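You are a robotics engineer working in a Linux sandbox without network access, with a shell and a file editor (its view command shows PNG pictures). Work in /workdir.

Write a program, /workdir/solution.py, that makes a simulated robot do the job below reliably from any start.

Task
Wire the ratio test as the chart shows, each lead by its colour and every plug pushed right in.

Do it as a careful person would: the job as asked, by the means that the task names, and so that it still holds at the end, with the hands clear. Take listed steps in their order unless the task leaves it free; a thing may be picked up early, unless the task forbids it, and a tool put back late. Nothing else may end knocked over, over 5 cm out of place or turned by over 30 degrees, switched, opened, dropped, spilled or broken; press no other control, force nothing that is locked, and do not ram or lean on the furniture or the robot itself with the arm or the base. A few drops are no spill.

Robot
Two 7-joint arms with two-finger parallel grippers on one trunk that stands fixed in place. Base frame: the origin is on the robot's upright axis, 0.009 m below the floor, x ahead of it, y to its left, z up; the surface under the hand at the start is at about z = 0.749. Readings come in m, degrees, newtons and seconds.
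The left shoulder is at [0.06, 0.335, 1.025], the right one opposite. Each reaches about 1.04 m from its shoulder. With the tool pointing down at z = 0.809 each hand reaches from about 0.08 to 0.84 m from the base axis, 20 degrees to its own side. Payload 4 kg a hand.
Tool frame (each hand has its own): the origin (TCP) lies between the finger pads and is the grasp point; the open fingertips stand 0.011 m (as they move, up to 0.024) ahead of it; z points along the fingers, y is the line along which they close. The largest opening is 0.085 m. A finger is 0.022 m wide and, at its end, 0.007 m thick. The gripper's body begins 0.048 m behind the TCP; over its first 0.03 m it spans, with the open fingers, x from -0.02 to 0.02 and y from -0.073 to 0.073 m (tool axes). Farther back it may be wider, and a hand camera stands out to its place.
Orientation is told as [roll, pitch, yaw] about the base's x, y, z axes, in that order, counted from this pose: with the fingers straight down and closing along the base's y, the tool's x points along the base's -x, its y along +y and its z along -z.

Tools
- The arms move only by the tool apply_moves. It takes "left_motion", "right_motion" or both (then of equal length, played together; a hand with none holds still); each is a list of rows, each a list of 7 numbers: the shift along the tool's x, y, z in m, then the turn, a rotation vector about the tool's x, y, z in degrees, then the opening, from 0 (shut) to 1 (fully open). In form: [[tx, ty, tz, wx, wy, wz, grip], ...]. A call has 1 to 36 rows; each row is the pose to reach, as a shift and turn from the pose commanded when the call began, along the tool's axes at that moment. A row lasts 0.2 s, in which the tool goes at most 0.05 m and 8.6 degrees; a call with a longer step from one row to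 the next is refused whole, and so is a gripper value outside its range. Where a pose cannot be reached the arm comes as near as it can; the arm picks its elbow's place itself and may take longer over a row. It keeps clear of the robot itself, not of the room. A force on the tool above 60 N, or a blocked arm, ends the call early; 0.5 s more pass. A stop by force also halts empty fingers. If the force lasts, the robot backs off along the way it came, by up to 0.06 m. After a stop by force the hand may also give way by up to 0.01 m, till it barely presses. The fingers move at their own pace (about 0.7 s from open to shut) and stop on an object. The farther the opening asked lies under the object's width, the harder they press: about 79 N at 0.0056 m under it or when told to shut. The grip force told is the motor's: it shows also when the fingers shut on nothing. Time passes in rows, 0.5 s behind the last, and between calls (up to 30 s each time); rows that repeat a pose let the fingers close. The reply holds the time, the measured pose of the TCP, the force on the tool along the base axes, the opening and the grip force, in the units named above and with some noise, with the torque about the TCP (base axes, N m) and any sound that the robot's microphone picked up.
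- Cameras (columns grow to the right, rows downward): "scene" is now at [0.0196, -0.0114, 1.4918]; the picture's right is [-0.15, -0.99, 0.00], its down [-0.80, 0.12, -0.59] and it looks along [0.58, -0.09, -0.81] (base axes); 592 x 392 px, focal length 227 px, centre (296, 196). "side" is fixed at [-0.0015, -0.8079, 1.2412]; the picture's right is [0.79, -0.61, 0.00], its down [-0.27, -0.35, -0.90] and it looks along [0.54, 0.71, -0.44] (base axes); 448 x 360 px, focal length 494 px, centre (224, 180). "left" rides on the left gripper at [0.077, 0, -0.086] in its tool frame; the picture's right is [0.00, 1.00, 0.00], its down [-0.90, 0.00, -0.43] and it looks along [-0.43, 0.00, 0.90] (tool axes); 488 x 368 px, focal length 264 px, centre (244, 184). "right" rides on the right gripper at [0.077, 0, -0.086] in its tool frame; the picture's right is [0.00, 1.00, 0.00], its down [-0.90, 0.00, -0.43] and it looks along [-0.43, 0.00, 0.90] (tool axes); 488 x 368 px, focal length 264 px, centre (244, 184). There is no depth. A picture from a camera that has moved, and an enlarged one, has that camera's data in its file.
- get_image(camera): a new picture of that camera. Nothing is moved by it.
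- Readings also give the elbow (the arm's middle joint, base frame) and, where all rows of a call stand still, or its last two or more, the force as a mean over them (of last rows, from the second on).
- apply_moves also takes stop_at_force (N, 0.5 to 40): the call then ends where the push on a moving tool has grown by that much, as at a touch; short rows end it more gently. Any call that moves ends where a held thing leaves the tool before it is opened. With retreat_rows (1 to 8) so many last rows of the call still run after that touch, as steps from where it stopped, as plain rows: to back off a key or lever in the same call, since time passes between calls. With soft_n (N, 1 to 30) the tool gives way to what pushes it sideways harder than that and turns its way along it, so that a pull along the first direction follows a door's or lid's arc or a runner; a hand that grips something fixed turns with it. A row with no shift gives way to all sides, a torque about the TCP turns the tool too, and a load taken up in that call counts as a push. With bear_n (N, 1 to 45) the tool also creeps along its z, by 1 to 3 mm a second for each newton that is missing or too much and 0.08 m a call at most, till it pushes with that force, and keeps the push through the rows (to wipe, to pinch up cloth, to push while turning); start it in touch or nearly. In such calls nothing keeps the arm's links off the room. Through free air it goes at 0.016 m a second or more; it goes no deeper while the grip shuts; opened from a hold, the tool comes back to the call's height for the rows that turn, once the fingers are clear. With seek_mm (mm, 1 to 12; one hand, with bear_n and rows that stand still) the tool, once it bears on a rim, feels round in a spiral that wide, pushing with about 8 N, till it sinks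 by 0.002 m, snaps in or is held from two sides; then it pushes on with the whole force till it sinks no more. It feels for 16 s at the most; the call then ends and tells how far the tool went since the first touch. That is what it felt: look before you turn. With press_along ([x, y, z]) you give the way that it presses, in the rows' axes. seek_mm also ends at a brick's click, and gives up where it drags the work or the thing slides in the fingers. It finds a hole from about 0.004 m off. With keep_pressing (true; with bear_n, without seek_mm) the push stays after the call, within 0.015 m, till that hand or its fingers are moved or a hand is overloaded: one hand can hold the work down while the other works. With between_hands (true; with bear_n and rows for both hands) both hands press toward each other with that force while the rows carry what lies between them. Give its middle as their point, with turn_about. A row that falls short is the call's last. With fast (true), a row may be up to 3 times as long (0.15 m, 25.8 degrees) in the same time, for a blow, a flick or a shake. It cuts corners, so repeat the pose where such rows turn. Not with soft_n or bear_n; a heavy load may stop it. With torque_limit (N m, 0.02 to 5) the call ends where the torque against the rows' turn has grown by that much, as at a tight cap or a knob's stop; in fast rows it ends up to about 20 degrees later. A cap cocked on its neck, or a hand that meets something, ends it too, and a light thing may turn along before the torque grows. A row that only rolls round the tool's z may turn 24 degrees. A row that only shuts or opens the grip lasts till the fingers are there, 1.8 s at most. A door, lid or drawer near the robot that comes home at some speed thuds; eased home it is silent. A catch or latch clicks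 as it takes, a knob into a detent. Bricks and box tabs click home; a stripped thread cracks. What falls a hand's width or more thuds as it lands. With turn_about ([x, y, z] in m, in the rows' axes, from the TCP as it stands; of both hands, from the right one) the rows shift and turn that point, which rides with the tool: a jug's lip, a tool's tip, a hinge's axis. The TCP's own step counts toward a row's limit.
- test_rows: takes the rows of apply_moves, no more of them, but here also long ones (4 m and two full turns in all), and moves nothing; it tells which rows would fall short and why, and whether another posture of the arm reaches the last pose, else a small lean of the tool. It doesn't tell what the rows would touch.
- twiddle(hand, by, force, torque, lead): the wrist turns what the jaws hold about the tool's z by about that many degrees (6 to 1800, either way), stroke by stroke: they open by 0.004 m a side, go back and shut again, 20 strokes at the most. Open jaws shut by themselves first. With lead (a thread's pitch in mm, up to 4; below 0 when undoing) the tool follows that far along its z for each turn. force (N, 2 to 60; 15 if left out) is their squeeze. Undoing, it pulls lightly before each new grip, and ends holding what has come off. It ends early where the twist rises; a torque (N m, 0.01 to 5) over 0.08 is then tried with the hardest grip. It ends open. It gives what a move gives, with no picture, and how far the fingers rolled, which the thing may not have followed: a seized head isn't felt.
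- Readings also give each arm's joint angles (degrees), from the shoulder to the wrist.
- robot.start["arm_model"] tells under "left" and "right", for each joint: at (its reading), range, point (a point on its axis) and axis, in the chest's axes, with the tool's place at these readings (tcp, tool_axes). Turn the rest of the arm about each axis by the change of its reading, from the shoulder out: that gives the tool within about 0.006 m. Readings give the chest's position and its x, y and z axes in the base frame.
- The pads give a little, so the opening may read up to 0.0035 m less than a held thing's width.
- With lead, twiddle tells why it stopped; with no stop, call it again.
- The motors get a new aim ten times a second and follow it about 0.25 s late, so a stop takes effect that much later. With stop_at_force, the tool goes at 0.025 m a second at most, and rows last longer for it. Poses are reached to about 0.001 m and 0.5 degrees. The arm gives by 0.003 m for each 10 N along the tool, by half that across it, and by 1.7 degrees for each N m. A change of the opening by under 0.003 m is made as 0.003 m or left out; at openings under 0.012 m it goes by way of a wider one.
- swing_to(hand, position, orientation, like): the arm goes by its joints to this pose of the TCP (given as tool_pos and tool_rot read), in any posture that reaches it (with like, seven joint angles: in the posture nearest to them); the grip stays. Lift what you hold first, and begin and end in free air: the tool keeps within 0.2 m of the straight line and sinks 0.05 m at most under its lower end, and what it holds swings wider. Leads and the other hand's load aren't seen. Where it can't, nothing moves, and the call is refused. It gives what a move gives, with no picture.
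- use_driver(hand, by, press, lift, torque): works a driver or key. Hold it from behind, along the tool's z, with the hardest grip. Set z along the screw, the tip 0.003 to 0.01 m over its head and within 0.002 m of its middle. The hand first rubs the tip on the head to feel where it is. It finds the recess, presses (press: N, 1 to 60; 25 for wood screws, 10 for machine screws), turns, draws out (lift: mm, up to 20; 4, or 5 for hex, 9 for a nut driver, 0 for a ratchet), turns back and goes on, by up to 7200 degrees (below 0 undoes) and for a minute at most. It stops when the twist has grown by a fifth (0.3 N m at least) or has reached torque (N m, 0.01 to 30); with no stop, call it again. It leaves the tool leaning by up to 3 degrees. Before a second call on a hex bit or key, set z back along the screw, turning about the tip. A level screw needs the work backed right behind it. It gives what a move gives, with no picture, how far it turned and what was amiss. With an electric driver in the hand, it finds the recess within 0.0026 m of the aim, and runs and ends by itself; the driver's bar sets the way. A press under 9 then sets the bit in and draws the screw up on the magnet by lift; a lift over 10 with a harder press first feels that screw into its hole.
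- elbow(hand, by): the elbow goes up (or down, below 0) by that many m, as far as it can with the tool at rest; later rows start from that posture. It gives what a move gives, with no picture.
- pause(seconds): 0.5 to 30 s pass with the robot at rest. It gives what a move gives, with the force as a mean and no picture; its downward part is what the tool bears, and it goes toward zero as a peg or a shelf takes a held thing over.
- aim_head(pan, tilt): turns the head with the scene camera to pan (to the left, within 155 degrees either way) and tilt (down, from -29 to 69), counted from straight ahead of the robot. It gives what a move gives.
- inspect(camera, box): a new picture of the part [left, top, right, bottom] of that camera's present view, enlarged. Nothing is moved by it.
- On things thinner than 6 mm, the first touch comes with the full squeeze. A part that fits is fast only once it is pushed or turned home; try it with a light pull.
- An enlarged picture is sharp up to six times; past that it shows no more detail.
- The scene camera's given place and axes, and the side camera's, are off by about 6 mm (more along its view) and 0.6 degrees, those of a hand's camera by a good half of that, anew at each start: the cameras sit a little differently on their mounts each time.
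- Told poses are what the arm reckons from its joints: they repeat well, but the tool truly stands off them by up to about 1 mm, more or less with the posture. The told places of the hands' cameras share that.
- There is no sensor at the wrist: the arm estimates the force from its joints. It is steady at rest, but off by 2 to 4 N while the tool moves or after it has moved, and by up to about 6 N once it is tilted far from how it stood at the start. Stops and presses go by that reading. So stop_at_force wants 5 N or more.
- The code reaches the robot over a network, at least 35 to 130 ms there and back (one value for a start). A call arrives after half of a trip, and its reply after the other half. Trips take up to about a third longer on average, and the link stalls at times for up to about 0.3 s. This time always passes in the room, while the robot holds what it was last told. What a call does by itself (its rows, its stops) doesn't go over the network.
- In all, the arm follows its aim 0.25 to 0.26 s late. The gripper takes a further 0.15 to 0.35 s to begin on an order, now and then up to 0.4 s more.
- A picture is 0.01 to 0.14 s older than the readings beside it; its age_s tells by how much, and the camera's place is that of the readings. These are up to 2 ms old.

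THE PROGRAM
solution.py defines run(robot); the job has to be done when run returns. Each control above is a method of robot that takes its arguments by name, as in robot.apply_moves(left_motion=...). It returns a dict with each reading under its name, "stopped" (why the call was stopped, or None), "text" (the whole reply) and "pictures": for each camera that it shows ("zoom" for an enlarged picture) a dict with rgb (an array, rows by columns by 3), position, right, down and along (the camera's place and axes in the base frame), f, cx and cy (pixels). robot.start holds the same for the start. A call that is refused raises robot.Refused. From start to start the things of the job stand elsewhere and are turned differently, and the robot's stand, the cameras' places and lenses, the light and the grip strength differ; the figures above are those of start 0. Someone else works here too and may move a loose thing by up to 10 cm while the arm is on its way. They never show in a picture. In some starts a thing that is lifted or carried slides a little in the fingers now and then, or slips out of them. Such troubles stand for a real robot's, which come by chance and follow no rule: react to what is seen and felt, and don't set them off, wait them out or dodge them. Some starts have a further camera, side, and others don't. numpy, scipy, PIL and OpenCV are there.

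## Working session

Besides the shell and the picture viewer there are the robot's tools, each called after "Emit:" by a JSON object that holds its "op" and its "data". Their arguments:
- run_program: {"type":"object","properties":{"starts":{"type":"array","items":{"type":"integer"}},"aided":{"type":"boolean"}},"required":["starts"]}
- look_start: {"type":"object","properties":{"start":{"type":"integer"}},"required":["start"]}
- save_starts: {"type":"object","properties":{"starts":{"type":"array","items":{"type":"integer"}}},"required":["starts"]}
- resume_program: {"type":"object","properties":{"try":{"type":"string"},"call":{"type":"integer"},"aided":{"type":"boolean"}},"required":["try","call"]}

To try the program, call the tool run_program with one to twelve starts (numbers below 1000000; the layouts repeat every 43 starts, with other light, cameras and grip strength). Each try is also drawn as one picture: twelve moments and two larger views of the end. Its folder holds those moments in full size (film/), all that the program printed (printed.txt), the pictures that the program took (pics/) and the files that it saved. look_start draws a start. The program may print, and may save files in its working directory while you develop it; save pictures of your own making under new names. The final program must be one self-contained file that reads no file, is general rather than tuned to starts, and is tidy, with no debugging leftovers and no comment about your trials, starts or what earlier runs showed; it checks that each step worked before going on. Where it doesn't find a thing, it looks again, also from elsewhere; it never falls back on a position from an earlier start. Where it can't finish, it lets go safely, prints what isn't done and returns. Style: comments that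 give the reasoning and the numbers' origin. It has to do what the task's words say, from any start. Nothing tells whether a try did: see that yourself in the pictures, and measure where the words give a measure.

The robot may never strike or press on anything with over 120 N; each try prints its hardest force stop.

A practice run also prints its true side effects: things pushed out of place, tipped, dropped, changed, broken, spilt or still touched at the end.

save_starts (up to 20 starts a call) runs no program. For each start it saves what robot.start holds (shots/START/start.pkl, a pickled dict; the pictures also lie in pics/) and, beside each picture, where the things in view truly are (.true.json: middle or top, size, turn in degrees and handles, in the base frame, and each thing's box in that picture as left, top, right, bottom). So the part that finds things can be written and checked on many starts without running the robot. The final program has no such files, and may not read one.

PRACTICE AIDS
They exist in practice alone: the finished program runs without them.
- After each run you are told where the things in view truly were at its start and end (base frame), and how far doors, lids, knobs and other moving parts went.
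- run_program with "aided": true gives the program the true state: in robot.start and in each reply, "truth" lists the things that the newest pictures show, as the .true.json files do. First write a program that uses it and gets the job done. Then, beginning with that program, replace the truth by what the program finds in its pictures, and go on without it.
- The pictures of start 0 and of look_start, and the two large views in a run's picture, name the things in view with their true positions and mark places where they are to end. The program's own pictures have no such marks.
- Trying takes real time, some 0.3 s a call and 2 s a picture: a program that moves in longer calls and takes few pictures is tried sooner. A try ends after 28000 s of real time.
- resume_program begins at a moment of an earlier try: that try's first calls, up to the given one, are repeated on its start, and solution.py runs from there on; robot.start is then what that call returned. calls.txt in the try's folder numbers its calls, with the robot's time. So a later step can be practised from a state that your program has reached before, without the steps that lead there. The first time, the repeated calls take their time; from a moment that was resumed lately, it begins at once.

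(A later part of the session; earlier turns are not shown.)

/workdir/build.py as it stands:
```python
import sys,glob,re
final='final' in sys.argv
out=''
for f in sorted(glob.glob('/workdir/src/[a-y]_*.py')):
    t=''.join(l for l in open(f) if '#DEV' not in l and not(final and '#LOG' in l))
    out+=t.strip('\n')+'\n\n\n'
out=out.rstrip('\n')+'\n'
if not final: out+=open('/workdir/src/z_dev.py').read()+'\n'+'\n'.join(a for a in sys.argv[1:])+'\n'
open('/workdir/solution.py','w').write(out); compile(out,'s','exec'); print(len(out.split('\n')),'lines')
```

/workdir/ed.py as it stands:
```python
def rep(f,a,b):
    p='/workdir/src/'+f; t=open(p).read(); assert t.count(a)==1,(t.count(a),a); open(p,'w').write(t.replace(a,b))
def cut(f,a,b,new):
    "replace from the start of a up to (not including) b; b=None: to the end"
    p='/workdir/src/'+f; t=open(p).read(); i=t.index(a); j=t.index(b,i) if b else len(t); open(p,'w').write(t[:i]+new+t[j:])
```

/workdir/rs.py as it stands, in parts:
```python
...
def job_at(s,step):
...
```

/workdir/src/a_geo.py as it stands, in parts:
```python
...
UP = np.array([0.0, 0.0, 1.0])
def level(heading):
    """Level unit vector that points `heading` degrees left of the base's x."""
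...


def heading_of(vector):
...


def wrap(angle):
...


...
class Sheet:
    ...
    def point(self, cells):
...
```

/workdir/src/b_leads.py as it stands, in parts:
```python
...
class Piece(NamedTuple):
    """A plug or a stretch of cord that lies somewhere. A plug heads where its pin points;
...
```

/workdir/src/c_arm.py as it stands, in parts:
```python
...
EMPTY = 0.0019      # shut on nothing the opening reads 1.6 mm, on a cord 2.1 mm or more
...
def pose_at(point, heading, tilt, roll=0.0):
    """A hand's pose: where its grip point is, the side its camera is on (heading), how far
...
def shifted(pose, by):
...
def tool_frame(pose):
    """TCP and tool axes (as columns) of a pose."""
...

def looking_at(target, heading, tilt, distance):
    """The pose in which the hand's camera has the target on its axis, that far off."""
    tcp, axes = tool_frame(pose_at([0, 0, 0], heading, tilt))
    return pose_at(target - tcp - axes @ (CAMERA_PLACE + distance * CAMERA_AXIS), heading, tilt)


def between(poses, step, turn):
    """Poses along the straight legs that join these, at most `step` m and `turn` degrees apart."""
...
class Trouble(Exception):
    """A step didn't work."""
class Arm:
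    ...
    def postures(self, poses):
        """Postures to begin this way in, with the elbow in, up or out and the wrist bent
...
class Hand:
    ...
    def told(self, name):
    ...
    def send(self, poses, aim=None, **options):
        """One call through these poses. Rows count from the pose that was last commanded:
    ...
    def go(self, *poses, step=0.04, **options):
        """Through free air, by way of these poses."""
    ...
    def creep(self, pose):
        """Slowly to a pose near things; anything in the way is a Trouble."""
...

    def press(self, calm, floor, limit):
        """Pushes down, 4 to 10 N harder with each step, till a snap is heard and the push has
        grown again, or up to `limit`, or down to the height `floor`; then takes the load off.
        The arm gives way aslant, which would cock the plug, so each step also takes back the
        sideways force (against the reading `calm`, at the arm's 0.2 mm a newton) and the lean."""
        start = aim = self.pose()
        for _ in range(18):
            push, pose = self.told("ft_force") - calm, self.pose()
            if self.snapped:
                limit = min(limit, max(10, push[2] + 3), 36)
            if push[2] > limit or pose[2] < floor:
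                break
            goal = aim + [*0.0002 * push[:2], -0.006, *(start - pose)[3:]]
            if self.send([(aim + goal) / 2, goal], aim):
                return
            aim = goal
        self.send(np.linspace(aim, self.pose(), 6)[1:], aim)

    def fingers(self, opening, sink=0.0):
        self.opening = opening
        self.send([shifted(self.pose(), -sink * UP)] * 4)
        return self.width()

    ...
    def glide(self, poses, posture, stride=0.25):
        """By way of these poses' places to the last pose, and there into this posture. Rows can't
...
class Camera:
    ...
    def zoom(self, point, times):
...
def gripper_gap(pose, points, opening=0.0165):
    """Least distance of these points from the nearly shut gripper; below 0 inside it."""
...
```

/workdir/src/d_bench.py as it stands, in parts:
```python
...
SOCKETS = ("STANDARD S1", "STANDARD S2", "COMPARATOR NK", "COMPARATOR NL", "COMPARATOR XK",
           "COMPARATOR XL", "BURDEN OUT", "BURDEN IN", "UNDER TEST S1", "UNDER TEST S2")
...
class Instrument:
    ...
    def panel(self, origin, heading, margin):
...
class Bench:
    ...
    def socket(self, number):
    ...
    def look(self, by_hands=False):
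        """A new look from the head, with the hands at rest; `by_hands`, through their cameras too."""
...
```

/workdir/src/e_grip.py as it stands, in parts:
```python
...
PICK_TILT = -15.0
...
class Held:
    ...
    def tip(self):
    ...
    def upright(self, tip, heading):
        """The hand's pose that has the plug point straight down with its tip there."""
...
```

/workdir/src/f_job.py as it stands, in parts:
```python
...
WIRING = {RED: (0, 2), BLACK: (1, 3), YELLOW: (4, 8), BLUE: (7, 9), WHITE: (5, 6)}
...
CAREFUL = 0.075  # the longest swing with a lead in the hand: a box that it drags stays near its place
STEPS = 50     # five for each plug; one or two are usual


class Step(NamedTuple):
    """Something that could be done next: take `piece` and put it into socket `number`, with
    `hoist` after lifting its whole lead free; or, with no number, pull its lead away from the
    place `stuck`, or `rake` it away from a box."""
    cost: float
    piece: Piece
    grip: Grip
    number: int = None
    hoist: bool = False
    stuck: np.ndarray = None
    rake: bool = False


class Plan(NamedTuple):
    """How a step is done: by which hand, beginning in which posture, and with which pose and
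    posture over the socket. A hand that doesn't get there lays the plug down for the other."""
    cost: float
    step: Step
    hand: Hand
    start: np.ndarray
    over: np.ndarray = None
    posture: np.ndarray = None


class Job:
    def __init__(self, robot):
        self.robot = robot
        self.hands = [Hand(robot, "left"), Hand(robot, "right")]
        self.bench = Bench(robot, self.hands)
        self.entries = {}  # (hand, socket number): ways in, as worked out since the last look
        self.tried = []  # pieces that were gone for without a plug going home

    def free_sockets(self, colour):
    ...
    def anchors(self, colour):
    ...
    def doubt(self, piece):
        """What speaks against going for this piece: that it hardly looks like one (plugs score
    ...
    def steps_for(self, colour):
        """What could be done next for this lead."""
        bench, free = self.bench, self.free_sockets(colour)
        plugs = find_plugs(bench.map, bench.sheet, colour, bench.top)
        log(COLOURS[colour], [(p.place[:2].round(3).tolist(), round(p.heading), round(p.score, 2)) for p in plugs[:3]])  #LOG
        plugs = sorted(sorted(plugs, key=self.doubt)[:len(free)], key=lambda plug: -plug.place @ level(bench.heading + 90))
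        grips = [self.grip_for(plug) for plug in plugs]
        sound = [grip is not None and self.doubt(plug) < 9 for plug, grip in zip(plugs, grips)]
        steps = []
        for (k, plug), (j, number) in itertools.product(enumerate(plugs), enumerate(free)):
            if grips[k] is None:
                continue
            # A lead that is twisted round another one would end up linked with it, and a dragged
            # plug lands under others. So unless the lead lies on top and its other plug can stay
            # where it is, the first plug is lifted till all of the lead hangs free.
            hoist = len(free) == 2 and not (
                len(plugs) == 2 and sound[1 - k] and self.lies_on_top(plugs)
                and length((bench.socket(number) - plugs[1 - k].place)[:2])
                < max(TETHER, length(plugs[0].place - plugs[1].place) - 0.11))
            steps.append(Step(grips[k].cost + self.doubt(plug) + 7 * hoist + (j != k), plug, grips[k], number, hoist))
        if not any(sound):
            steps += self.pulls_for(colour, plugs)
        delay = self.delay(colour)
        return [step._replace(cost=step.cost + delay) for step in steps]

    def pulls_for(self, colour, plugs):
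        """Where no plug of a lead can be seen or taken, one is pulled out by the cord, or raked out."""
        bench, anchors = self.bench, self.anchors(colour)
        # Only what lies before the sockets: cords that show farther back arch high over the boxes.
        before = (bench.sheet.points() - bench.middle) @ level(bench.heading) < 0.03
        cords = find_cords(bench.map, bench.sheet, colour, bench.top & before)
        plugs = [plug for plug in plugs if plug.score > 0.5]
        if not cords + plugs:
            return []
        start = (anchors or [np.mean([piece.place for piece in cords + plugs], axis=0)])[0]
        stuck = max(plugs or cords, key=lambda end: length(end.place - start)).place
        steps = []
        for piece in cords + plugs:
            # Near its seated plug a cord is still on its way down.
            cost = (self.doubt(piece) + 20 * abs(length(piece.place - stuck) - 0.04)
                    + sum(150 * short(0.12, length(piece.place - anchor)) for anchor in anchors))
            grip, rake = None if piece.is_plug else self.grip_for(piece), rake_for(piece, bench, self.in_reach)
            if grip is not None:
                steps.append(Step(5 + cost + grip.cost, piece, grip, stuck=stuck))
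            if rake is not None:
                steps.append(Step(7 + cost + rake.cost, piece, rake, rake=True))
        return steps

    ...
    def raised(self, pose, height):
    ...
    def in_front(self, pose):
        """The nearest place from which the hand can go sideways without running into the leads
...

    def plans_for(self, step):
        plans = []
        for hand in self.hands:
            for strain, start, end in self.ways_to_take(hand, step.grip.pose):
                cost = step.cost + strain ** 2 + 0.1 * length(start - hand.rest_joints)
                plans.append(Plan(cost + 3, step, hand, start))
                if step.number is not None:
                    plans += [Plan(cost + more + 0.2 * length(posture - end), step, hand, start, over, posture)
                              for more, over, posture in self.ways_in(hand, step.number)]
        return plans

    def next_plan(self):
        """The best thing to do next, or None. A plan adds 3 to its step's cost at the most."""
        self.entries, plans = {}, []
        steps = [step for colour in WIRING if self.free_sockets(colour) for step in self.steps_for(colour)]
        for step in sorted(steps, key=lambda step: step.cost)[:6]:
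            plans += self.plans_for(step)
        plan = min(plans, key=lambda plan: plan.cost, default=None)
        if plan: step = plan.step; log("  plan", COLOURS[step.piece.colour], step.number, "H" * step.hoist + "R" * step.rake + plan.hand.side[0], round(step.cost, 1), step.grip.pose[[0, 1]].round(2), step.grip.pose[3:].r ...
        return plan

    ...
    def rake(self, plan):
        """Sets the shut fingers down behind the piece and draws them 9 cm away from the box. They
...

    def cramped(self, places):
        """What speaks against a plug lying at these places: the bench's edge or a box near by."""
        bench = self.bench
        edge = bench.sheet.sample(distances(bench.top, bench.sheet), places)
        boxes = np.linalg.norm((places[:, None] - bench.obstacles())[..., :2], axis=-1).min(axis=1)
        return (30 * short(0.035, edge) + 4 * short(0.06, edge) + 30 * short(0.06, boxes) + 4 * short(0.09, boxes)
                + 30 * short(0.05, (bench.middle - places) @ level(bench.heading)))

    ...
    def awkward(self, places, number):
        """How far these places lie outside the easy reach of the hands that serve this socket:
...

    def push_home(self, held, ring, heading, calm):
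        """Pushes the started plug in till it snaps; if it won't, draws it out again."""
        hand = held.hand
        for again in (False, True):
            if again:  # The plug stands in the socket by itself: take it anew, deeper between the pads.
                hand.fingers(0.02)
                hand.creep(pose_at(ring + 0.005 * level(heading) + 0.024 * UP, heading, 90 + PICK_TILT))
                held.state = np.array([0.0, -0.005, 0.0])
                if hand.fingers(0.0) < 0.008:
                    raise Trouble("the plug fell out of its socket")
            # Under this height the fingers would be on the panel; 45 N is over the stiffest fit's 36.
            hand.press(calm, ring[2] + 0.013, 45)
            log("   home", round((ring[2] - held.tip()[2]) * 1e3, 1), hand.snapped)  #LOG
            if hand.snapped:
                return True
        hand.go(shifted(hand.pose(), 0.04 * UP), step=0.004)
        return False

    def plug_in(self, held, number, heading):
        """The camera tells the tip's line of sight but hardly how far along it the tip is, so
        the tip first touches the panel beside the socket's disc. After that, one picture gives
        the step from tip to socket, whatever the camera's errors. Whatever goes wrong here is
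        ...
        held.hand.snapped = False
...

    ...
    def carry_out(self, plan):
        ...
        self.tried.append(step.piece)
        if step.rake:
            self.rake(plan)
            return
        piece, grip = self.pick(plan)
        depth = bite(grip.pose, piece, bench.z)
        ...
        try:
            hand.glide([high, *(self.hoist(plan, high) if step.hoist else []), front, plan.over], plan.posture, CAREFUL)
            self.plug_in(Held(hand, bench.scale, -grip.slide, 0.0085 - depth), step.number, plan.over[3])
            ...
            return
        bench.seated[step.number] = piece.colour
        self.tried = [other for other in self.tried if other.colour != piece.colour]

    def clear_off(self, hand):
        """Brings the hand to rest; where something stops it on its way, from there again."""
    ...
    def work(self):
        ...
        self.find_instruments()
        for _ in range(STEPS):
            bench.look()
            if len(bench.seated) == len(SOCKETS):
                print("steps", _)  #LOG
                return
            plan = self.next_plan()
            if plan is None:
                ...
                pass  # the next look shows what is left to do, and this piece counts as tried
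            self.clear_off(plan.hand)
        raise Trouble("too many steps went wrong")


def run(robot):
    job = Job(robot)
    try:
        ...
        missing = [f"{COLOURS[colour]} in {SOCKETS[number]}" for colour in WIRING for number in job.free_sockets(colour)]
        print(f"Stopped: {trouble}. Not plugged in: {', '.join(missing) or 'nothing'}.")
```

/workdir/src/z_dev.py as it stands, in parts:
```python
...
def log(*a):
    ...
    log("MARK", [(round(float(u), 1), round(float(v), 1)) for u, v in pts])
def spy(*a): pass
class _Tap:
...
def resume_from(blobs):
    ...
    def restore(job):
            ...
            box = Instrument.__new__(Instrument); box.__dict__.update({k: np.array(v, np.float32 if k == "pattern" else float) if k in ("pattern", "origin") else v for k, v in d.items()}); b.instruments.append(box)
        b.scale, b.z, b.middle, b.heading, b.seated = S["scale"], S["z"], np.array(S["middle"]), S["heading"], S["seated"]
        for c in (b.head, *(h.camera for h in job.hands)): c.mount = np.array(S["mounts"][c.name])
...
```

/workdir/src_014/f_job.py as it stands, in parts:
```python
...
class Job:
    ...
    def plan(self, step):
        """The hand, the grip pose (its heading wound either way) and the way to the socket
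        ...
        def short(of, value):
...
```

```bash
cd /workdir; grep " X " runs/021_start9/log.txt | sed -E 's/^\[[0-9|]+\] X //; s/ +/ /g; s/\[ /[/g; s/ \]/]/g' | head -110; grep -c sunk runs/021_start9/log.txt; grep sunk runs/021_start9/log.txt | awk '{printf "%s ", $NF}' | cut -c1-500
```

```text
0 bias 7 turn 4.0
0 start d 4.0 F -1 -1 1 T -0.25 0.00 0.23 p 0.0 0.0 [0. 0. 0.] 
0 load d 4.0 F -3 -1 7 T -0.25 0.02 0.25 p -0.2 -0.1 [0.1 0.4 0.2] 
0 load d 4.2 F -2 -1 12 T -0.23 0.08 0.09 p -0.3 0.1 [-0.2 0.6 -0.3] 
0 load d 4.1 F -4 -1 19 T -0.25 0.15 0.11 p -0.3 -0.0 [0.1 0.5 0.2] 
0 load d 4.1 F -3 -0 23 T -0.27 0.18 0.06 p -0.2 0.1 [0. 0.4 -0.1] 
0 load d 4.1 F -5 -1 29 T -0.31 0.25 0.02 p -0.2 -0.1 [-0. 0.4 0.1] 
0 tilt- d 7.1 F -3 -2 25 T -0.15 0.15 0.30 p 2.4 -0.1 [-0. -4.6 0.1] 
0 back d 6.5 F 4 -1 26 T -0.25 1.11 0.26 p 1.8 0.1 [0.1 -0.7 0.1] 
0 tilt+ d 5.1 F 4 0 28 T -0.45 1.27 0.01 p -1.7 -0.2 [0.4 4.5 -0.] 
0 back d 9.6 F 7 2 18 T -0.46 0.08 -0.17 p 3.1 0.3 [-0. 0.4 0.1] 
0 load d 9.6 F 3 1 25 T -0.48 0.21 -0.15 p 3.0 0.2 [-0.1 0.4 0.2] 
0 tw+ d 10.7 F 7 1 19 T -0.31 0.16 -0.16 p 3.3 0.1 [7.8 0.1 0.] 
0 back d 10.8 F 4 -0 23 T -0.15 0.13 0.00 p 3.3 0.1 [-0. 0.1 0.2] 
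0 load d 11.1 F -1 -1 31 T -0.14 0.28 0.07 p 3.3 0.3 [-0. 0.1 0.] 
0 tw- d 11.7 F -1 -1 28 T -0.17 0.13 0.02 p 3.2 0.4 [-8.2 0. -0.1] 
0 back d 12.1 F -1 -1 31 T -0.21 0.94 0.12 p 3.2 0.3 [0. 0.1 -0.1] 
0 roll+ d 12.2 F 1 1 28 T -1.00 0.51 0.00 p 3.5 -0.3 [-0.1 -0.3 1.6] 
0 back d 12.3 F -1 -0 29 T -0.10 0.51 0.08 p 3.6 0.2 [-0.1 0.1 0.2] 
0 roll- d 12.5 F -0 -1 28 T 0.45 0.53 -0.06 p 3.7 1.1 [-0.1 -0.5 -2.1] 
0 back d 12.6 F -0 -0 28 T -0.24 0.29 -0.18 p 3.4 0.3 [0.2 0.1 -0.4] 
0 load d 13.0 F -2 -0 32 T -0.29 0.35 -0.28 p 3.5 0.1 [-0.4 0.1 0.2] 
0 load d 15.1 F -3 -1 38 T -0.28 0.70 -0.12 p 3.5 0.2 [0.1 0.3 0.1] SNAP
0 unload d 15.1 F 4 -0 2 T -0.27 0.38 -0.14 p 3.6 0.3 [-0.1 0.1 -0.] SNAP
1 bias -7 turn -2.8
1 start d 5.8 F -1 1 2 T -0.04 0.49 -0.30 p 0.0 0.0 [0. 0. 0.] 
1 load d 5.7 F -3 1 7 T -0.04 0.51 -0.35 p 0.0 0.1 [0. 0.1 -0.] 
1 load d 7.3 F -2 1 9 T -0.03 0.57 -0.13 p -0.4 -0.2 [0.1 0.4 -0.1] 
1 load d 7.6 F -5 2 14 T 0.07 0.26 -0.20 p -0.4 -0.3 [0.2 0.5 0.2] 
1 load d 7.7 F -5 1 19 T 0.03 0.23 -0.20 p -0.4 -0.3 [0.2 0.6 -0.] 
1 load d 7.7 F -5 1 22 T 0.02 0.24 -0.20 p -0.4 -0.1 [-0.2 0.6 -0.2] 
1 load d 7.7 F -5 1 27 T 0.05 0.29 -0.15 p -0.4 -0.2 [-0.1 0.6 -0.] 
1 tilt- d 7.5 F -11 1 27 T 0.24 -0.20 -0.36 p -0.1 -0.4 [-0.4 -4.6 0.5] 
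1 back d 15.7 F -3 -0 19 T 0.14 0.51 -0.06 p -2.3 -0.6 [-0.1 -0.8 0.2] SNAP
1 unload d 15.7 F 3 -1 1 T 0.07 0.43 -0.05 p -2.2 -0.7 [-0.1 -1.1 0.2] SNAP
1 pull d 15.6 F 3 -0 -5 T 0.17 0.42 0.09 p -1.9 -0.6 [0.2 -1.4 0.4] 
1 pull d 15.4 F 4 -0 -10 T 0.10 0.54 -0.06 p -2.0 -0.7 [0.3 -1.3 0.6] 
1 pull d 12.7 F 3 0 -12 T 0.18 0.36 -0.24 p -2.2 -0.3 [-0.2 -1.4 0.3] 
1 pull d 0.1 F -1 -0 1 T 0.00 0.57 -0.26 p -0.2 -0.7 [0.3 0.1 -0.3] 
1 unload d 0.2 F -1 0 2 T -0.00 0.58 -0.25 p -0.3 -0.7 [0.3 0.2 -0.3] 
1 load d 0.2 F -3 1 9 T 0.04 0.50 -0.31 p -0.5 -0.7 [0.3 0.6 -0.3] 
1 load d 0.1 F -4 1 14 T -0.06 0.39 -0.46 p -0.5 -0.7 [0.5 0.7 -0.4] 
1 load d 0.2 F -3 1 17 T -0.06 0.42 -0.44 p -0.5 -0.7 [0.6 0.7 -0.4] 
1 load d 0.1 F -6 1 23 T -0.03 0.30 -0.27 p -0.5 -0.9 [0.1 0.7 -0.1] 
1 load d 0.1 F -5 1 27 T -0.12 0.40 -0.32 p -0.5 -0.7 [0.3 0.7 -0.4] 
1 load d 0.1 F -6 1 33 T -0.07 0.50 -0.38 p -0.5 -0.8 [0.5 0.7 -0.3] 
1 load d 0.2 F -4 2 36 T -0.07 0.28 -0.35 p -0.6 -0.8 [0.3 0.9 -0.4] 
1 load d 0.1 F -6 2 42 T -0.02 0.35 -0.44 p -0.3 -0.9 [0.4 0.4 -0.3] 
1 load d -0.1 F -6 1 45 T 0.14 0.43 -0.34 p -1.2 -0.9 [0.5 1.1 -0.4] 
1 unload d 0.3 F 0 -1 -0 T 0.16 0.55 -0.12 p -2.3 -0.8 [0.4 0.9 -0.1] 
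2 bias 7 turn -2.5
2 start d 3.7 F -1 0 2 T -0.27 0.37 0.02 p 0.0 0.0 [0. 0. 0.] 
2 load d 3.8 F -1 1 7 T -0.31 0.30 -0.03 p 0.1 0.1 [0.2 -0.2 -0.2] 
2 load d 4.4 F -2 1 14 T -0.28 0.49 -0.04 p -0.1 0.2 [-0.2 0.2 -0.1] 
2 load d 4.5 F -1 0 19 T -0.18 0.67 -0.03 p -0.2 0.2 [-0.3 0.3 -0.1] 
2 load d 4.4 F -2 -0 26 T -0.20 0.75 -0.03 p -0.3 0.2 [0.1 0.5 -0.] 
2 tw+ d 4.3 F -5 1 26 T -0.52 0.63 -0.12 p 0.1 -0.9 [8.3 0.6 -0.2] 
2 back d 4.3 F -2 -0 26 T -0.12 0.55 0.17 p -0.1 -0.1 [0.5 0.9 0.] 
2 tw- d 4.4 F -2 1 25 T -0.03 0.53 -0.12 p 0.0 0.8 [-7.5 1. 0.] 
2 back d 4.4 F -1 1 26 T -0.14 0.65 -0.21 p 0.1 0.1 [0.1 1.1 -0.1] 
2 tilt- d 8.0 F -1 1 22 T -0.08 0.44 -0.15 p 3.0 0.2 [0.5 -4.2 0.] 
2 back d 7.8 F 7 1 21 T -0.03 1.14 -0.36 p 2.8 -0.2 [-0.1 -0.6 0.2] 
2 load d 7.8 F 2 -0 29 T 0.09 1.16 -0.29 p 2.9 -0.2 [0.2 0.5 0.1] 
2 tilt+ d 6.9 F 7 2 30 T -0.14 1.51 -0.31 p 1.4 0.3 [0.3 5.4 0.] 
2 back d 10.2 F 5 1 21 T -0.32 0.25 -0.26 p 4.1 0.1 [0.2 1.9 -0.6] 
2 load d 12.3 F 4 1 25 T -0.32 0.24 -0.23 p 4.9 -0.1 [0.4 0.5 -0.1] 
2 roll+ d 14.7 F 5 1 20 T -0.66 0.22 -0.21 p 5.0 -1.1 [-0. 0.1 2.4] SNAP
2 unload d 14.7 F 1 3 2 T -0.48 0.15 -0.23 p 5.2 -1.0 [0.3 -0.3 2.2] SNAP
3 bias 0 turn -3.1
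3 start d 4.3 F -0 -0 1 T -0.27 0.14 0.09 p 0.0 0.0 [0. 0. 0.] 
3 load d 4.2 F 0 -1 7 T -0.28 0.15 0.15 p -0.1 -0.1 [-0. 0.1 0.1] 
3 load d 7.2 F 0 -0 7 T -0.32 0.16 -0.05 p -0.3 0.2 [-0.1 0.3 -0.2] 
3 load d 8.6 F -1 -1 13 T -0.32 0.22 -0.04 p -0.1 -0.2 [-0.2 0.3 -0.1] 
3 load d 9.2 F -3 -1 17 T -0.37 0.29 0.04 p -0.0 -0.2 [0.1 0.5 -0.] 
3 load d 10.6 F -1 -1 20 T -0.38 0.32 0.07 p -0.1 -0.0 [-0. 0. 0.2] 
3 load d 12.2 F -1 -1 24 T -0.36 0.27 0.15 p 0.2 -0.3 [0.2 0.1 0.4] 
3 tilt- d 14.0 F -3 -0 18 T -0.42 -0.75 -0.02 p 2.3 -0.2 [0.1 -3.8 -0.1] SNAP
3 unload d 14.1 F 2 -1 -2 T -0.30 -0.37 0.10 p 2.2 -0.1 [0. -3.6 -0.2] SNAP
3 pull d 13.3 F 1 1 -10 T -0.44 -0.21 -0.06 p 1.0 0.4 [0.1 -4.5 -0.3] 
3 pull d 8.6 F -1 1 -13 T -0.57 -0.20 -0.26 p 0.5 -0.2 [0.2 -4.5 -0.8] 
3 pull d 4.9 F 0 -1 -14 T -0.73 0.07 -0.06 p 0.9 0.3 [0.1 -4.3 -0.3] 
3 unload d 7.5 F 1 1 -14 T -0.65 0.04 -0.15 p 0.6 -0.6 [0.2 -5.2 -1.] 
3 load d 8.6 F -1 -1 -9 T -0.44 -0.19 -0.23 p 1.4 -1.9 [-0. -4.7 -0.6] 
3 load d 11.4 F -3 -3 -5 T -0.46 -0.15 -0.21 p 0.9 -3.5 [-0. -4.7 -0.7] 
3 load d 12.8 F -3 -3 -0 T -0.34 -0.02 -0.14 p 0.2 -3.7 [0.1 -5. -1.2] 
3 load d 14.0 F -1 -1 4 T -0.37 -0.12 -0.11 p 1.5 -2.3 [0.5 -4.3 -0.7] 
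3 load d 14.0 F -3 -1 9 T -0.34 -0.33 -0.16 p 1.5 -2.3 [0.4 -4.5 -0.7] 
3 load d 14.0 F -2 -1 13 T -0.33 -0.35 -0.15 p 1.5 -2.3 [0.2 -4.6 -0.6] 
3 load d 14.0 F -5 -2 20 T -0.20 -0.38 -0.11 p 1.5 -2.3 [0.2 -4.7 -0.8] 
3 load d 14.1 F -5 -3 26 T -0.16 -0.46 -0.00 p 1.5 -2.2 [0.1 -4.7 -1.] 
3 load d 14.2 F -5 -2 32 T -0.20 -0.36 -0.00 p 1.5 -2.2 [0.4 -4.6 -0.9] 
3 load d 14.2 F -5 -2 38 T -0.25 -0.30 0.01 p 1.5 -2.3 [0.1 -4.6 -0.7] 
3 load d 14.2 F -5 -2 44 T -0.21 -0.33 -0.05 p 1.5 -2.3 [0.2 -4.5 -0.9] 
3 load d 14.2 F -5 -2 48 T -0.13 -0.47 -0.02 p 1.5 -2.2 [0.1 -4.6 -0.9] 
3 unload d 14.0 F -0 -0 -8 T -0.26 0.05 -0.17 p 1.5 -2.4 [0.1 -4.1 -0.6] 
4 bias -7 turn -5.1
4 start d 4.3 F 2 -1 0 T 0.07 0.46 -0.15 p 0.0 0.0 [0. 0. 0.] 
4 load d 4.4 F 1 1 5 T 0.13 0.48 -0.15 p 0.0 0.0 [0.4 -0. 0.2] 
4 load d 5.6 F -3 0 10 T 0.16 0.59 -0.05 p -0.2 0.1 [0.2 0.2 0.1] 
4 load d 7.1 F -1 1 12 T 0.07 0.52 -0.17 p -0.3 0.3 [-0.2 0.4 -0.3] 
4 load d 7.3 F -4 1 18 T 0.10 0.56 -0.17 p -0.4 0.2 [-0.1 0.5 -0.2] 
4 load d 7.5 F -3 1 24 T 0.05 0.40 -0.22 p -0.4 -0.1 [0.1 0.8 0.4] 
4 load d 7.5 F -6 1 28 T 0.19 0.40 -0.28 p -0.4 0.0 [0.1 0.8 0.2] 
4 tilt- d 7.4 F -13 3 26 T 0.21 -0.64 -0.46 p -0.5 -0.0 [-0.1 -3.7 0.1] 
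4 back d 13.3 F -4 1 20 T 0.09 0.63 -0.41 p -1.9 0.0 [0.2 -0.7 0.1] 
4 load d 15.5 F -3 1 23 T 0.02 0.64 -0.29 p -2.6 0.0 [-0.3 0.2 -0.3] SNAP
4 unload d 15.5 F 5 0 -0 T -0.13 0.51 -0.33 p -2.4 -0.1 [0.1 -0.2 0.1] SNAP
9
4.0 5.8 3.7 -0.4 -1.4 4.3 1.4 0.6 4.3 
```

```bash
cd /workdir && cp -r src src_021 && cat > e1.py <<'EOF'
from ed import *
cut('c_arm.py','    def press(self, calm, floor, limit):','    def fingers(self','''    def press(self, calm, mouth):
        """Pushes a plug down into the socket's `mouth`, some 6 N harder with each step, till a snap
        is heard and the push has grown again; then takes the load off. It gives up at 45 N (the
        stiffest fit takes 36) or 13 mm over the mouth, where the fingers are nearly on the panel.
        The arm gives way aslant, which would cock the plug, so each step also takes back the
        sideways force (against the reading `calm`, at the arm's 0.2 mm a newton) and the lean.
        A pin that sticks all the same is rocked, which takes it through the upright."""
        start = aim = before = self.pose()
        limit = 45
        for _ in range(20):
            push, pose = self.told("ft_force") - calm, self.pose()
            if self.snapped:
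                limit = min(limit, max(10, push[2] + 3), 36)
            if push[2] > limit or pose[2] < mouth[2] + 0.013:
                break
            goal = aim + [*0.0002 * push[:2], -0.0045, *(start - pose)[3:]]
            rows = [(aim + goal) / 2, goal]
            if push[2] > 18 and before[2] - pose[2] < 0.001 and not self.snapped:
                rows += [goal + tilted(pose, 5 * np.sin(phase), mouth - 0.005 * UP) - pose
                         for phase in np.linspace(0, -2 * np.pi, 15)[1:]]
            if self.send(rows, aim):
                return
            aim, before = goal, pose
        self.send(np.linspace(aim, self.pose(), 6)[1:], aim)

''')
rep('c_arm.py','''def looking_at(''','''def tilted(pose, by, about):
    """The pose tilted by so many degrees more, about this point."""
    turn = Rotation.from_rotvec(by * level(pose[3] - 90), degrees=True)
    return np.r_[about + turn.apply(pose[:3] - about), pose[3:] + [0, by, 0]]


def looking_at(''')
cut('f_job.py','    def push_home(','    def plug_in(','''    def push_home(self, held, ring, heading, calm):
        """Pushes the started plug in till it snaps; if it won't, twists it out again. Tells whether
        it stays in: a box lifts from 12 N on, so a plug that holds against 8 N is left there."""
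        hand = held.hand
        for again in (False, True, True):
            if again:  # The plug stands in the socket by itself: take it anew, deeper between the pads.
                hand.fingers(0.02)
                hand.creep(pose_at(ring + 0.005 * level(heading) + 0.024 * UP, heading, 90 + PICK_TILT))
                held.state = np.array([0.0, -0.005, 0.0])
                if hand.fingers(0.0) < 0.008:
                    raise Trouble("the plug fell out of its socket")
            hand.press(calm, ring)
            log("   home", round((ring[2] - held.tip()[2]) * 1e3, 1), hand.snapped)  #LOG
            if hand.snapped:
                return True
        log("   NOTE twist out")  #LOG
        return bool(hand.send([hand.pose() + [0, 0, 0.001 * k, 6 * np.sin(k), 0, 0] for k in range(1, 36)], stop_at_force=8))

''')
rep('f_job.py','''        bench.seated[step.number] = piece.colour
''','''        bench.seated[step.number] = piece.colour
        self.snapped[step.number] = hand.snapped
''')
rep('f_job.py','''        self.tried = []  #''','''        self.snapped = {}  # socket number: whether the plug in it was heard to go home
        self.tried = []  #''')
cut('f_job.py','class Step(NamedTuple):','class Job:','''class Step(NamedTuple):
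    """Something that could be done next with `piece`. The `action` is to "plug" it into socket
    `number`, to "hoist" its whole lead free before that, to "pull" its lead away from the place
    `stuck`, to "rake" it away from a box, or to "comb" its lead out from the seated plug."""
    cost: float
    action: str
    piece: Piece
    grip: Grip = None
    number: int = None
    stuck: np.ndarray = None


class Plan(NamedTuple):
    """How a step is done: by which hand, beginning in which posture, and with which pose and
    posture over the socket, or along which `way` it combs. A hand that doesn't get to the
    socket lays the plug down for the other."""
    cost: float
    step: Step
    hand: Hand
    start: np.ndarray
    over: np.ndarray = None
    posture: np.ndarray = None
    way: list = None


''')
rep('f_job.py','''            steps.append(Step(grips[k].cost + self.doubt(plug) + 7 * hoist + (j != k), plug, grips[k], number, hoist))
        if not any(sound):
            steps += self.pulls_for(colour, plugs)
''','''            steps.append(Step(grips[k].cost + self.doubt(plug) + 7 * hoist + (j != k),
                              "hoist" if hoist else "plug", plug, grips[k], number))
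        if not any(sound):
            steps += self.pulls_for(colour, plugs)
            for anchor in self.anchors(colour):  # 62 mm up, the knuckles clear the plugs that are in
                root = Piece(colour, anchor + 0.062 * UP, bench.heading, 1.0, False)
                steps.append(Step(11 + self.doubt(root), "comb", root, number=free[0]))
''')
rep('f_job.py','Step(5 + cost + grip.cost, piece, grip, stuck=stuck)','Step(5 + cost + grip.cost, "pull", piece, grip, stuck=stuck)')
rep('f_job.py','Step(7 + cost + rake.cost, piece, rake, rake=True)','Step(7 + cost + rake.cost, "rake", piece, rake)')
rep('f_job.py','''    def plans_for(self, step):
        plans = []
''','''    def plans_to_comb(self, step):
        """The fingers reach past the cord till it is 48 mm behind the grip point, between their
        links, and end 0.3 m from the socket, where two thirds of the lead have run through."""
        root, obstacles = step.piece, self.bench.obstacles()
        ends = np.array([root.place + 0.3 * level(root.heading + way) for way in range(110, 251, 10)])
        costs = self.cramped(ends) + 4 * self.awkward(ends, step.number) + 5 * short(0.17, (root.place - ends) @ level(root.heading))
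        for hand, turn in itertools.product(self.hands, (0, -20, 20, -40, 40)):
            inside = pose_at(root.place, root.heading + turn, 90 + PICK_TILT)
            inside = shifted(inside, 0.048 * tool_frame(inside)[1][:, 2])
            outside = shifted(inside, -0.09 * level(inside[3]))
            if gripper_gap(inside, obstacles, COMB_OPENING) > 0.002:
                for k in (costs[:8].argmin(), 8 + costs[8:].argmin()):  # the best on either side
                    end = self.raised(pose_at(ends[k], inside[3] + wrap(heading_of(ends[k] - root.place) - inside[3]) / 4, 40), 0.06)
                    way = [outside, inside, self.in_front(outside) - [0, 0, 0, 0, 20, 0], end]
                    for strain, start, _ in hand.arm.postures(way):
                        yield Plan(step.cost + strain ** 2 + abs(turn) / 50 + costs[k], step, hand, start, way=way)

    def plans_for(self, step):
        if step.action == "comb":
            return list(self.plans_to_comb(step))
        plans = []
''')
rep('f_job.py','''"""The best thing to do next, or None. A plan adds 3 to its step's cost at the most."""''','''"""The best thing to do next, or None."""''')
rep('f_job.py','''"H" * step.hoist + "R" * step.rake + plan.hand.side[0], round(step.cost, 1), step.grip.pose[[0, 1]].round(2), step.grip.pose[3:].round(),''','''{"hoist": "H", "rake": "R", "comb": "C"}.get(step.action, "") + plan.hand.side[0], round(step.cost, 1), (plan.way[-1] if plan.way else step.grip.pose)[[0, 1]].round(2), (plan.way[1] if plan.way else step.grip.pose)[3:].round(),''')
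rep('f_job.py','''    def cramped(self, places):''','''    def comb(self, plan):
        """Wherever a lead's free plug has got to, its cord rises from the seated one. The fingers
        shut behind it there, so that it runs loosely through the ring of their links, and draw
        it out over the mat."""
        hand, (outside, inside, *onward) = plan.hand, plan.way
        hand.fingers(COMB_OPENING)
        hand.glide([self.raised(self.in_front(outside), 0.28), self.in_front(outside), outside], plan.start, 0.13)
        hand.creep(inside)
        try:
            if hand.fingers(0.0) < EMPTY:  # a pinched cord would drag the box
                hand.go(*onward, step=0.01, stop_at_force=8)
        finally:
            spy("comb", self)  #LOG
            hand.fingers(COMB_OPENING)
            hand.send(list(between([hand.pose(), shifted(hand.pose(), -0.07 * tool_frame(hand.pose())[1][:, 2])], 0.01, 8)), stop_at_force=8)

    def cramped(self, places):''')
rep('f_job.py','''        if step.rake:
            self.rake(plan)
            return
''','''        if step.action == "rake":
            return self.rake(plan)
        if step.action == "comb":
            return self.comb(plan)
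''')
rep('f_job.py','if step.hoist else []','if step.action == "hoist" else []')
rep('f_job.py','''STEPS = 50 ''','''COMB_OPENING = 0.028  # takes in a cord that leans by 1 cm, but not that of the next socket
STEPS = 50 ''')
rep('f_job.py','''        for _ in range(STEPS):
            bench.look()
            if len(bench.seated) == len(SOCKETS):
                print("steps", _)  #LOG
                return
''','''        bench.look()
        for _ in range(STEPS):
''')
rep('f_job.py','''            self.clear_off(plan.hand)
        raise Trouble("too many''','''            self.clear_off(plan.hand)
            bench.look()
            if len(bench.seated) == len(SOCKETS):
                print("steps", _ + 1)  #LOG
                return
        raise Trouble("too many''')
rep('f_job.py','''or 'nothing'}.")''','''or 'nothing'}.")
    for number in job.bench.seated:
        if not job.snapped[number]:
            print(f"The plug in {SOCKETS[number]} sticks and may not be right in.")''')
rep('z_dev.py','S["heading"], S["seated"]','S["heading"], S["seated"]; job.snapped = dict.fromkeys(b.seated, True)')
rep('z_dev.py','def spy(*a): pass','''def spy(tag, job=None):
    if tag == "comb": job.bench.head.zoom(min((h.pose()[:3] for h in job.hands), key=lambda p: p[2]), 2.5)''')
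EOF
python3 e1.py; grep -n "spy(" src/*.py | head; python3 sm.py 12 | cut -c1-200 | tail -12
```

```text
src/f_job.py:309:            spy("comb", self)  #LOG
src/z_dev.py:14:def spy(tag, job=None):
== 020_start12 9
```

```bash
cd /workdir && cat > t15.py <<'EOF'
from rs import *
import time
p=pose_at([0.5,0.1,0.8],30,75); a=np.array([0.5,0.1,0.77]); q=tilted(p,5,a)
(t0,a0),(t1,a1)=tool_frame(p),tool_frame(q); print(a0.T@(a-t0),a1.T@(a-t1))
for s,st in (('020_start12',9),):
    job=job_at(s,st); t=time.time(); pl=job.next_plan(); print(job.bench.seated,time.time()-t)
    print(pl.cost,pl.step.action,pl.hand.side,np.round(pl.way,2),np.degrees(pl.start).round())
for s in (14,18,13,15,16):
    job=job_at(s,0); o=[]
    for n in range(10):
        c=[c for c in WIRING if n in WIRING[c]][0]
        job.bench.seated={k:0 for k in range(10) if k!=sum(WIRING[c])-n}; job.entries={}
        root=Piece(c,job.bench.socket(n)+0.062*UP,job.bench.heading,1,False)
        P=job.plans_for(Step(0,'comb',root,number=sum(WIRING[c])-n))
        o.append('%d:%.1f'%(len(P),min([p.cost for p in P],default=-1)))
    print(s,o)
EOF
python3 t15.py; python3 sm.py 12:0:12 | cut -c1-160
```

```text
[-0.02897777 -0.          0.02726457] [-0.02897777  0.          0.02726457]
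{6: 4, 5: 4, 4: 2, 8: 2, 7: 3, 3: 1, 1: 1, 2: 0, 0: 0} 0.9518330097198486
-10.548866237441056 comb right [[  0.64  -0.14   0.86 -10.62  75.     0.  ]
 [  0.73  -0.16   0.86 -10.62  75.     0.  ]
 [  0.55  -0.15   0.91 -10.62  55.     0.  ]
 [  0.45   0.05   0.81  26.88  40.     0.  ]] [ 52.  57.  13. 121. -54. -65.  -4.]
14 ['0:-1.0', '0:-1.0', '0:-1.0', '0:-1.0', '2:1.6', '0:-1.0', '0:-1.0', '0:-1.0', '1:0.9', '0:-1.0']
18 ['0:-1.0', '2:1.4', '0:-1.0', '0:-1.0', '1:0.7', '1:0.9', '0:-1.0', '0:-1.0', '0:-1.0', '5:0.9']
13 ['28:0.3', '24:0.1', '24:0.0', '17:0.0', '14:0.1', '14:0.0', '7:0.7', '6:0.4', '3:1.0', '1:1.3']
15 ['6:0.9', '6:0.8', '5:0.9', '5:0.1', '7:0.0', '8:0.4', '18:0.1', '16:0.2', '12:0.6', '13:0.8']
16 ['6:0.9', '16:0.8', '9:0.3', '8:0.1', '11:0.0', '11:0.4', '7:0.2', '5:0.8', '3:1.5', '9:1.0']
== 020_start12 9
0 80|25 white 6 Hr 7.0 [0.59 -0.2] [115 -15 0.] 18 n[1 -1] 1 0.72 t-0.1/119 hoist [ 0.58 -0.35] h[0,2,-2] @-0.6 h[0,1,-2] sunk 11.2 home 16.0!
1 137|32 white 5 r -16.3 [0.61 -0.2] [88 0 -4.] 14 n[2 -1] 0 0.73 t-0.5/119 h[1,3,0] @-1.8 h[0,2,-3] sunk 1.8 sunk 0.4 sunk 10.5 home 16.2!
2 192|39 yellow 4 l 1.0 [0.49 0.29] [272 -15 0.] -2 n[-1 -2] -2 0.72 t-0.1/116 h[-1,3,-4] @2.3 h[1,4,-3] sunk 8.9 home 16.1!
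3 242|46 yellow 8 r -22.0 [0.52 -0.12] [94 -15 0.] 4 n[1 -0] 1 0.77 t-0.1/112 h[1,2,-3] @1.7 h[3,3,-3] sunk 10.8 home 16.1!
4 292|53 blue 7 Hl 7.0 [0.47 0.19] [302 -15 0.] 26 n[1 -1] 0 0.74 t0.2/112 hoist [ 0.51 -0. ] h[0,2,-3] @2.5 h[3,4,-2] sunk 10.6 home 15.9!
5 350|60 black 3 Hr 8.0 [0.46 -0.12] [78 -15 0.] 14 n[2 -2] -1 0.74 t-0.1/116 hoist [0.48 0.24] h[1,2,-3] -ring @-1.0 h[0,1,-3] -ring sweep 0 h[0,1,-3] @-0.1 h[
6 419|69 black 1 l -22.0 [0.5 0.28] [273 -15 0.] 28 n[1 -2] 0 0.76 t-0.1/112 h[-1,2,-3] @0.7 h[0,3,-3] sunk 10.5 home 16.1!
7 463|76 red 2 r 0.0 [0.54 -0.28] [133 -15 0.] 22 n[1 -1] 0 0.77 t0.2/119 h[1,2,-3] @-1.9 h[-1,1,-3] sunk 10.8 home 16.5!
8 512|83 red 0 l -22.0 [0.47 0.12] [317 -15 0.] 28 n[0 -0] 0 0.76 t0.2/112 h[-1,3,-4] @0.3 h[-1,3,-4] sunk 8.5 home 16.0!
```

```bash
cd /workdir && cat > e2.py <<'EOF'
from ed import *
rep('f_job.py','''        for hand, turn in itertools.product(self.hands, (0, -20, 20, -40, 40)):
            inside = pose_at(root.place, root.heading + turn, 90 + PICK_TILT)
''','''        for hand, turn, tilt in itertools.product(self.hands, (0, -25, 25, -50, 50), (75, 55)):
            inside = pose_at(root.place, root.heading + turn, tilt)
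''')
rep('f_job.py','shifted(inside, -0.09 * level(inside[3]))','shifted(inside, -0.08 * level(inside[3]))')
rep('f_job.py','- inside[3]) / 4, 40), 0.06)','- inside[3]) / 4, tilt - 35), 0.06)')
rep('f_job.py','abs(turn) / 50 + costs[k], step','abs(turn) / 50 + (75 - tilt) / 20 + costs[k], step')
EOF
python3 e2.py; python3 t15.py | tail -5; python3 rs.py 020_start12:9; sed -i 's/^STEPS = 50/STEPS = 5/' solution.py
```

```text
14 ['4:1.0', '3:2.0', '9:1.4', '3:1.5', '3:1.7', '3:1.2', '6:1.7', '6:0.9', '16:1.1', '19:1.3']
18 ['12:1.2', '5:1.4', '6:2.1', '1:1.8', '1:1.0', '7:0.8', '6:1.3', '6:1.1', '16:1.1', '6:1.1']
13 ['48:0.3', '63:0.1', '51:0.0', '41:0.0', '28:0.1', '32:0.0', '18:0.7', '13:0.6', '23:1.0', '16:1.0']
15 ['27:1.0', '15:1.0', '17:1.0', '15:0.1', '20:0.0', '27:0.5', '52:0.1', '33:0.2', '49:0.6', '43:0.7']
16 ['25:1.0', '45:1.0', '37:0.3', '30:0.1', '30:0.0', '39:0.4', '25:0.2', '19:1.0', '25:0.9', '23:1.0']
1775 lines
/workdir/runs/020_start12 call 554 753.2 {6: 4, 5: 4, 4: 2, 8: 2, 7: 3, 3: 1, 1: 1, 2: 0, 0: 0}
```

Emit:
{"op": "resume_program", "data": {"try": "020_start12", "call": 554}}

```text
start 12: the program ran to its end; ended at 965 s after 128 calls; force stops 0; side effects: none; picture: runs/022_start12/film.png
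truly, at the start (base frame, m): red lead middle [0.482, -0.09, 0.748]; red plug middle [0.451, 0.131, 0.751], turned 8.0 degrees; red plug middle [0.546, -0.288, 0.751], turned -137.0 degrees; black lead middle [0.397, 0.046, 0.749]; black plug middle [0.34, 0.216, 0.751], turned 167.0 degrees; black plug middle [0.464, -0.127, 0.751], turned -15.0 degrees; yellow lead middle [0.513, 0.069, 0.75]; yellow plug middle [0.49, 0.299, 0.751], turned 16.0 degrees; yellow plug middle [0.51, -0.155, 0.752], turned -120.0 degrees; blue lead middle [0.518, 0.076, 0.749]; blue plug middle [0.425, 0.28, 0.751], turned 23.0 degrees; blue plug middle [0.604, -0.13, 0.752], turned -3.0 degrees; white lead middle [0.539, -0.015, 0.751]; white plug middle [0.459, 0.17, 0.751], turned 27.0 degrees; white plug middle [0.593, -0.206, 0.751], turned -154.0 degrees; standard transformer middle [0.675, 0.278, 0.794], turned -62.0 degrees
truly, at the end (base frame, m): red lead middle [0.627, 0.171, 0.856]; red plug middle [0.644, 0.283, 0.832], turned 51.0 degrees; red plug middle [0.611, 0.13, 0.823], turned -156.0 degrees; black lead middle [0.683, 0.173, 0.853]; black plug middle [0.663, 0.249, 0.832], turned -41.0 degrees; black plug middle [0.621, 0.092, 0.823], turned -149.0 degrees; yellow lead middle [0.668, -0.085, 0.855]; yellow plug middle [0.635, 0.036, 0.823], turned -21.0 degrees; yellow plug middle [0.716, -0.237, 0.832], turned -105.0 degrees; blue lead middle [0.7, -0.055, 0.865]; blue plug middle [0.683, -0.149, 0.823], turned -178.0 degrees; blue plug middle [0.591, 0.001, 0.77], turned -40.0 degrees; white lead middle [0.723, -0.066, 0.883]; white plug middle [0.645, -0.003, 0.823], turned -37.0 degrees; white plug middle [0.671, -0.111, 0.823], turned 169.0 degrees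; rating plate middle [0.494, 0.73, 0.763], turned -78.0 degrees
Stopped: too many steps went wrong. Not plugged in: blue in UNDER TEST S2.
```

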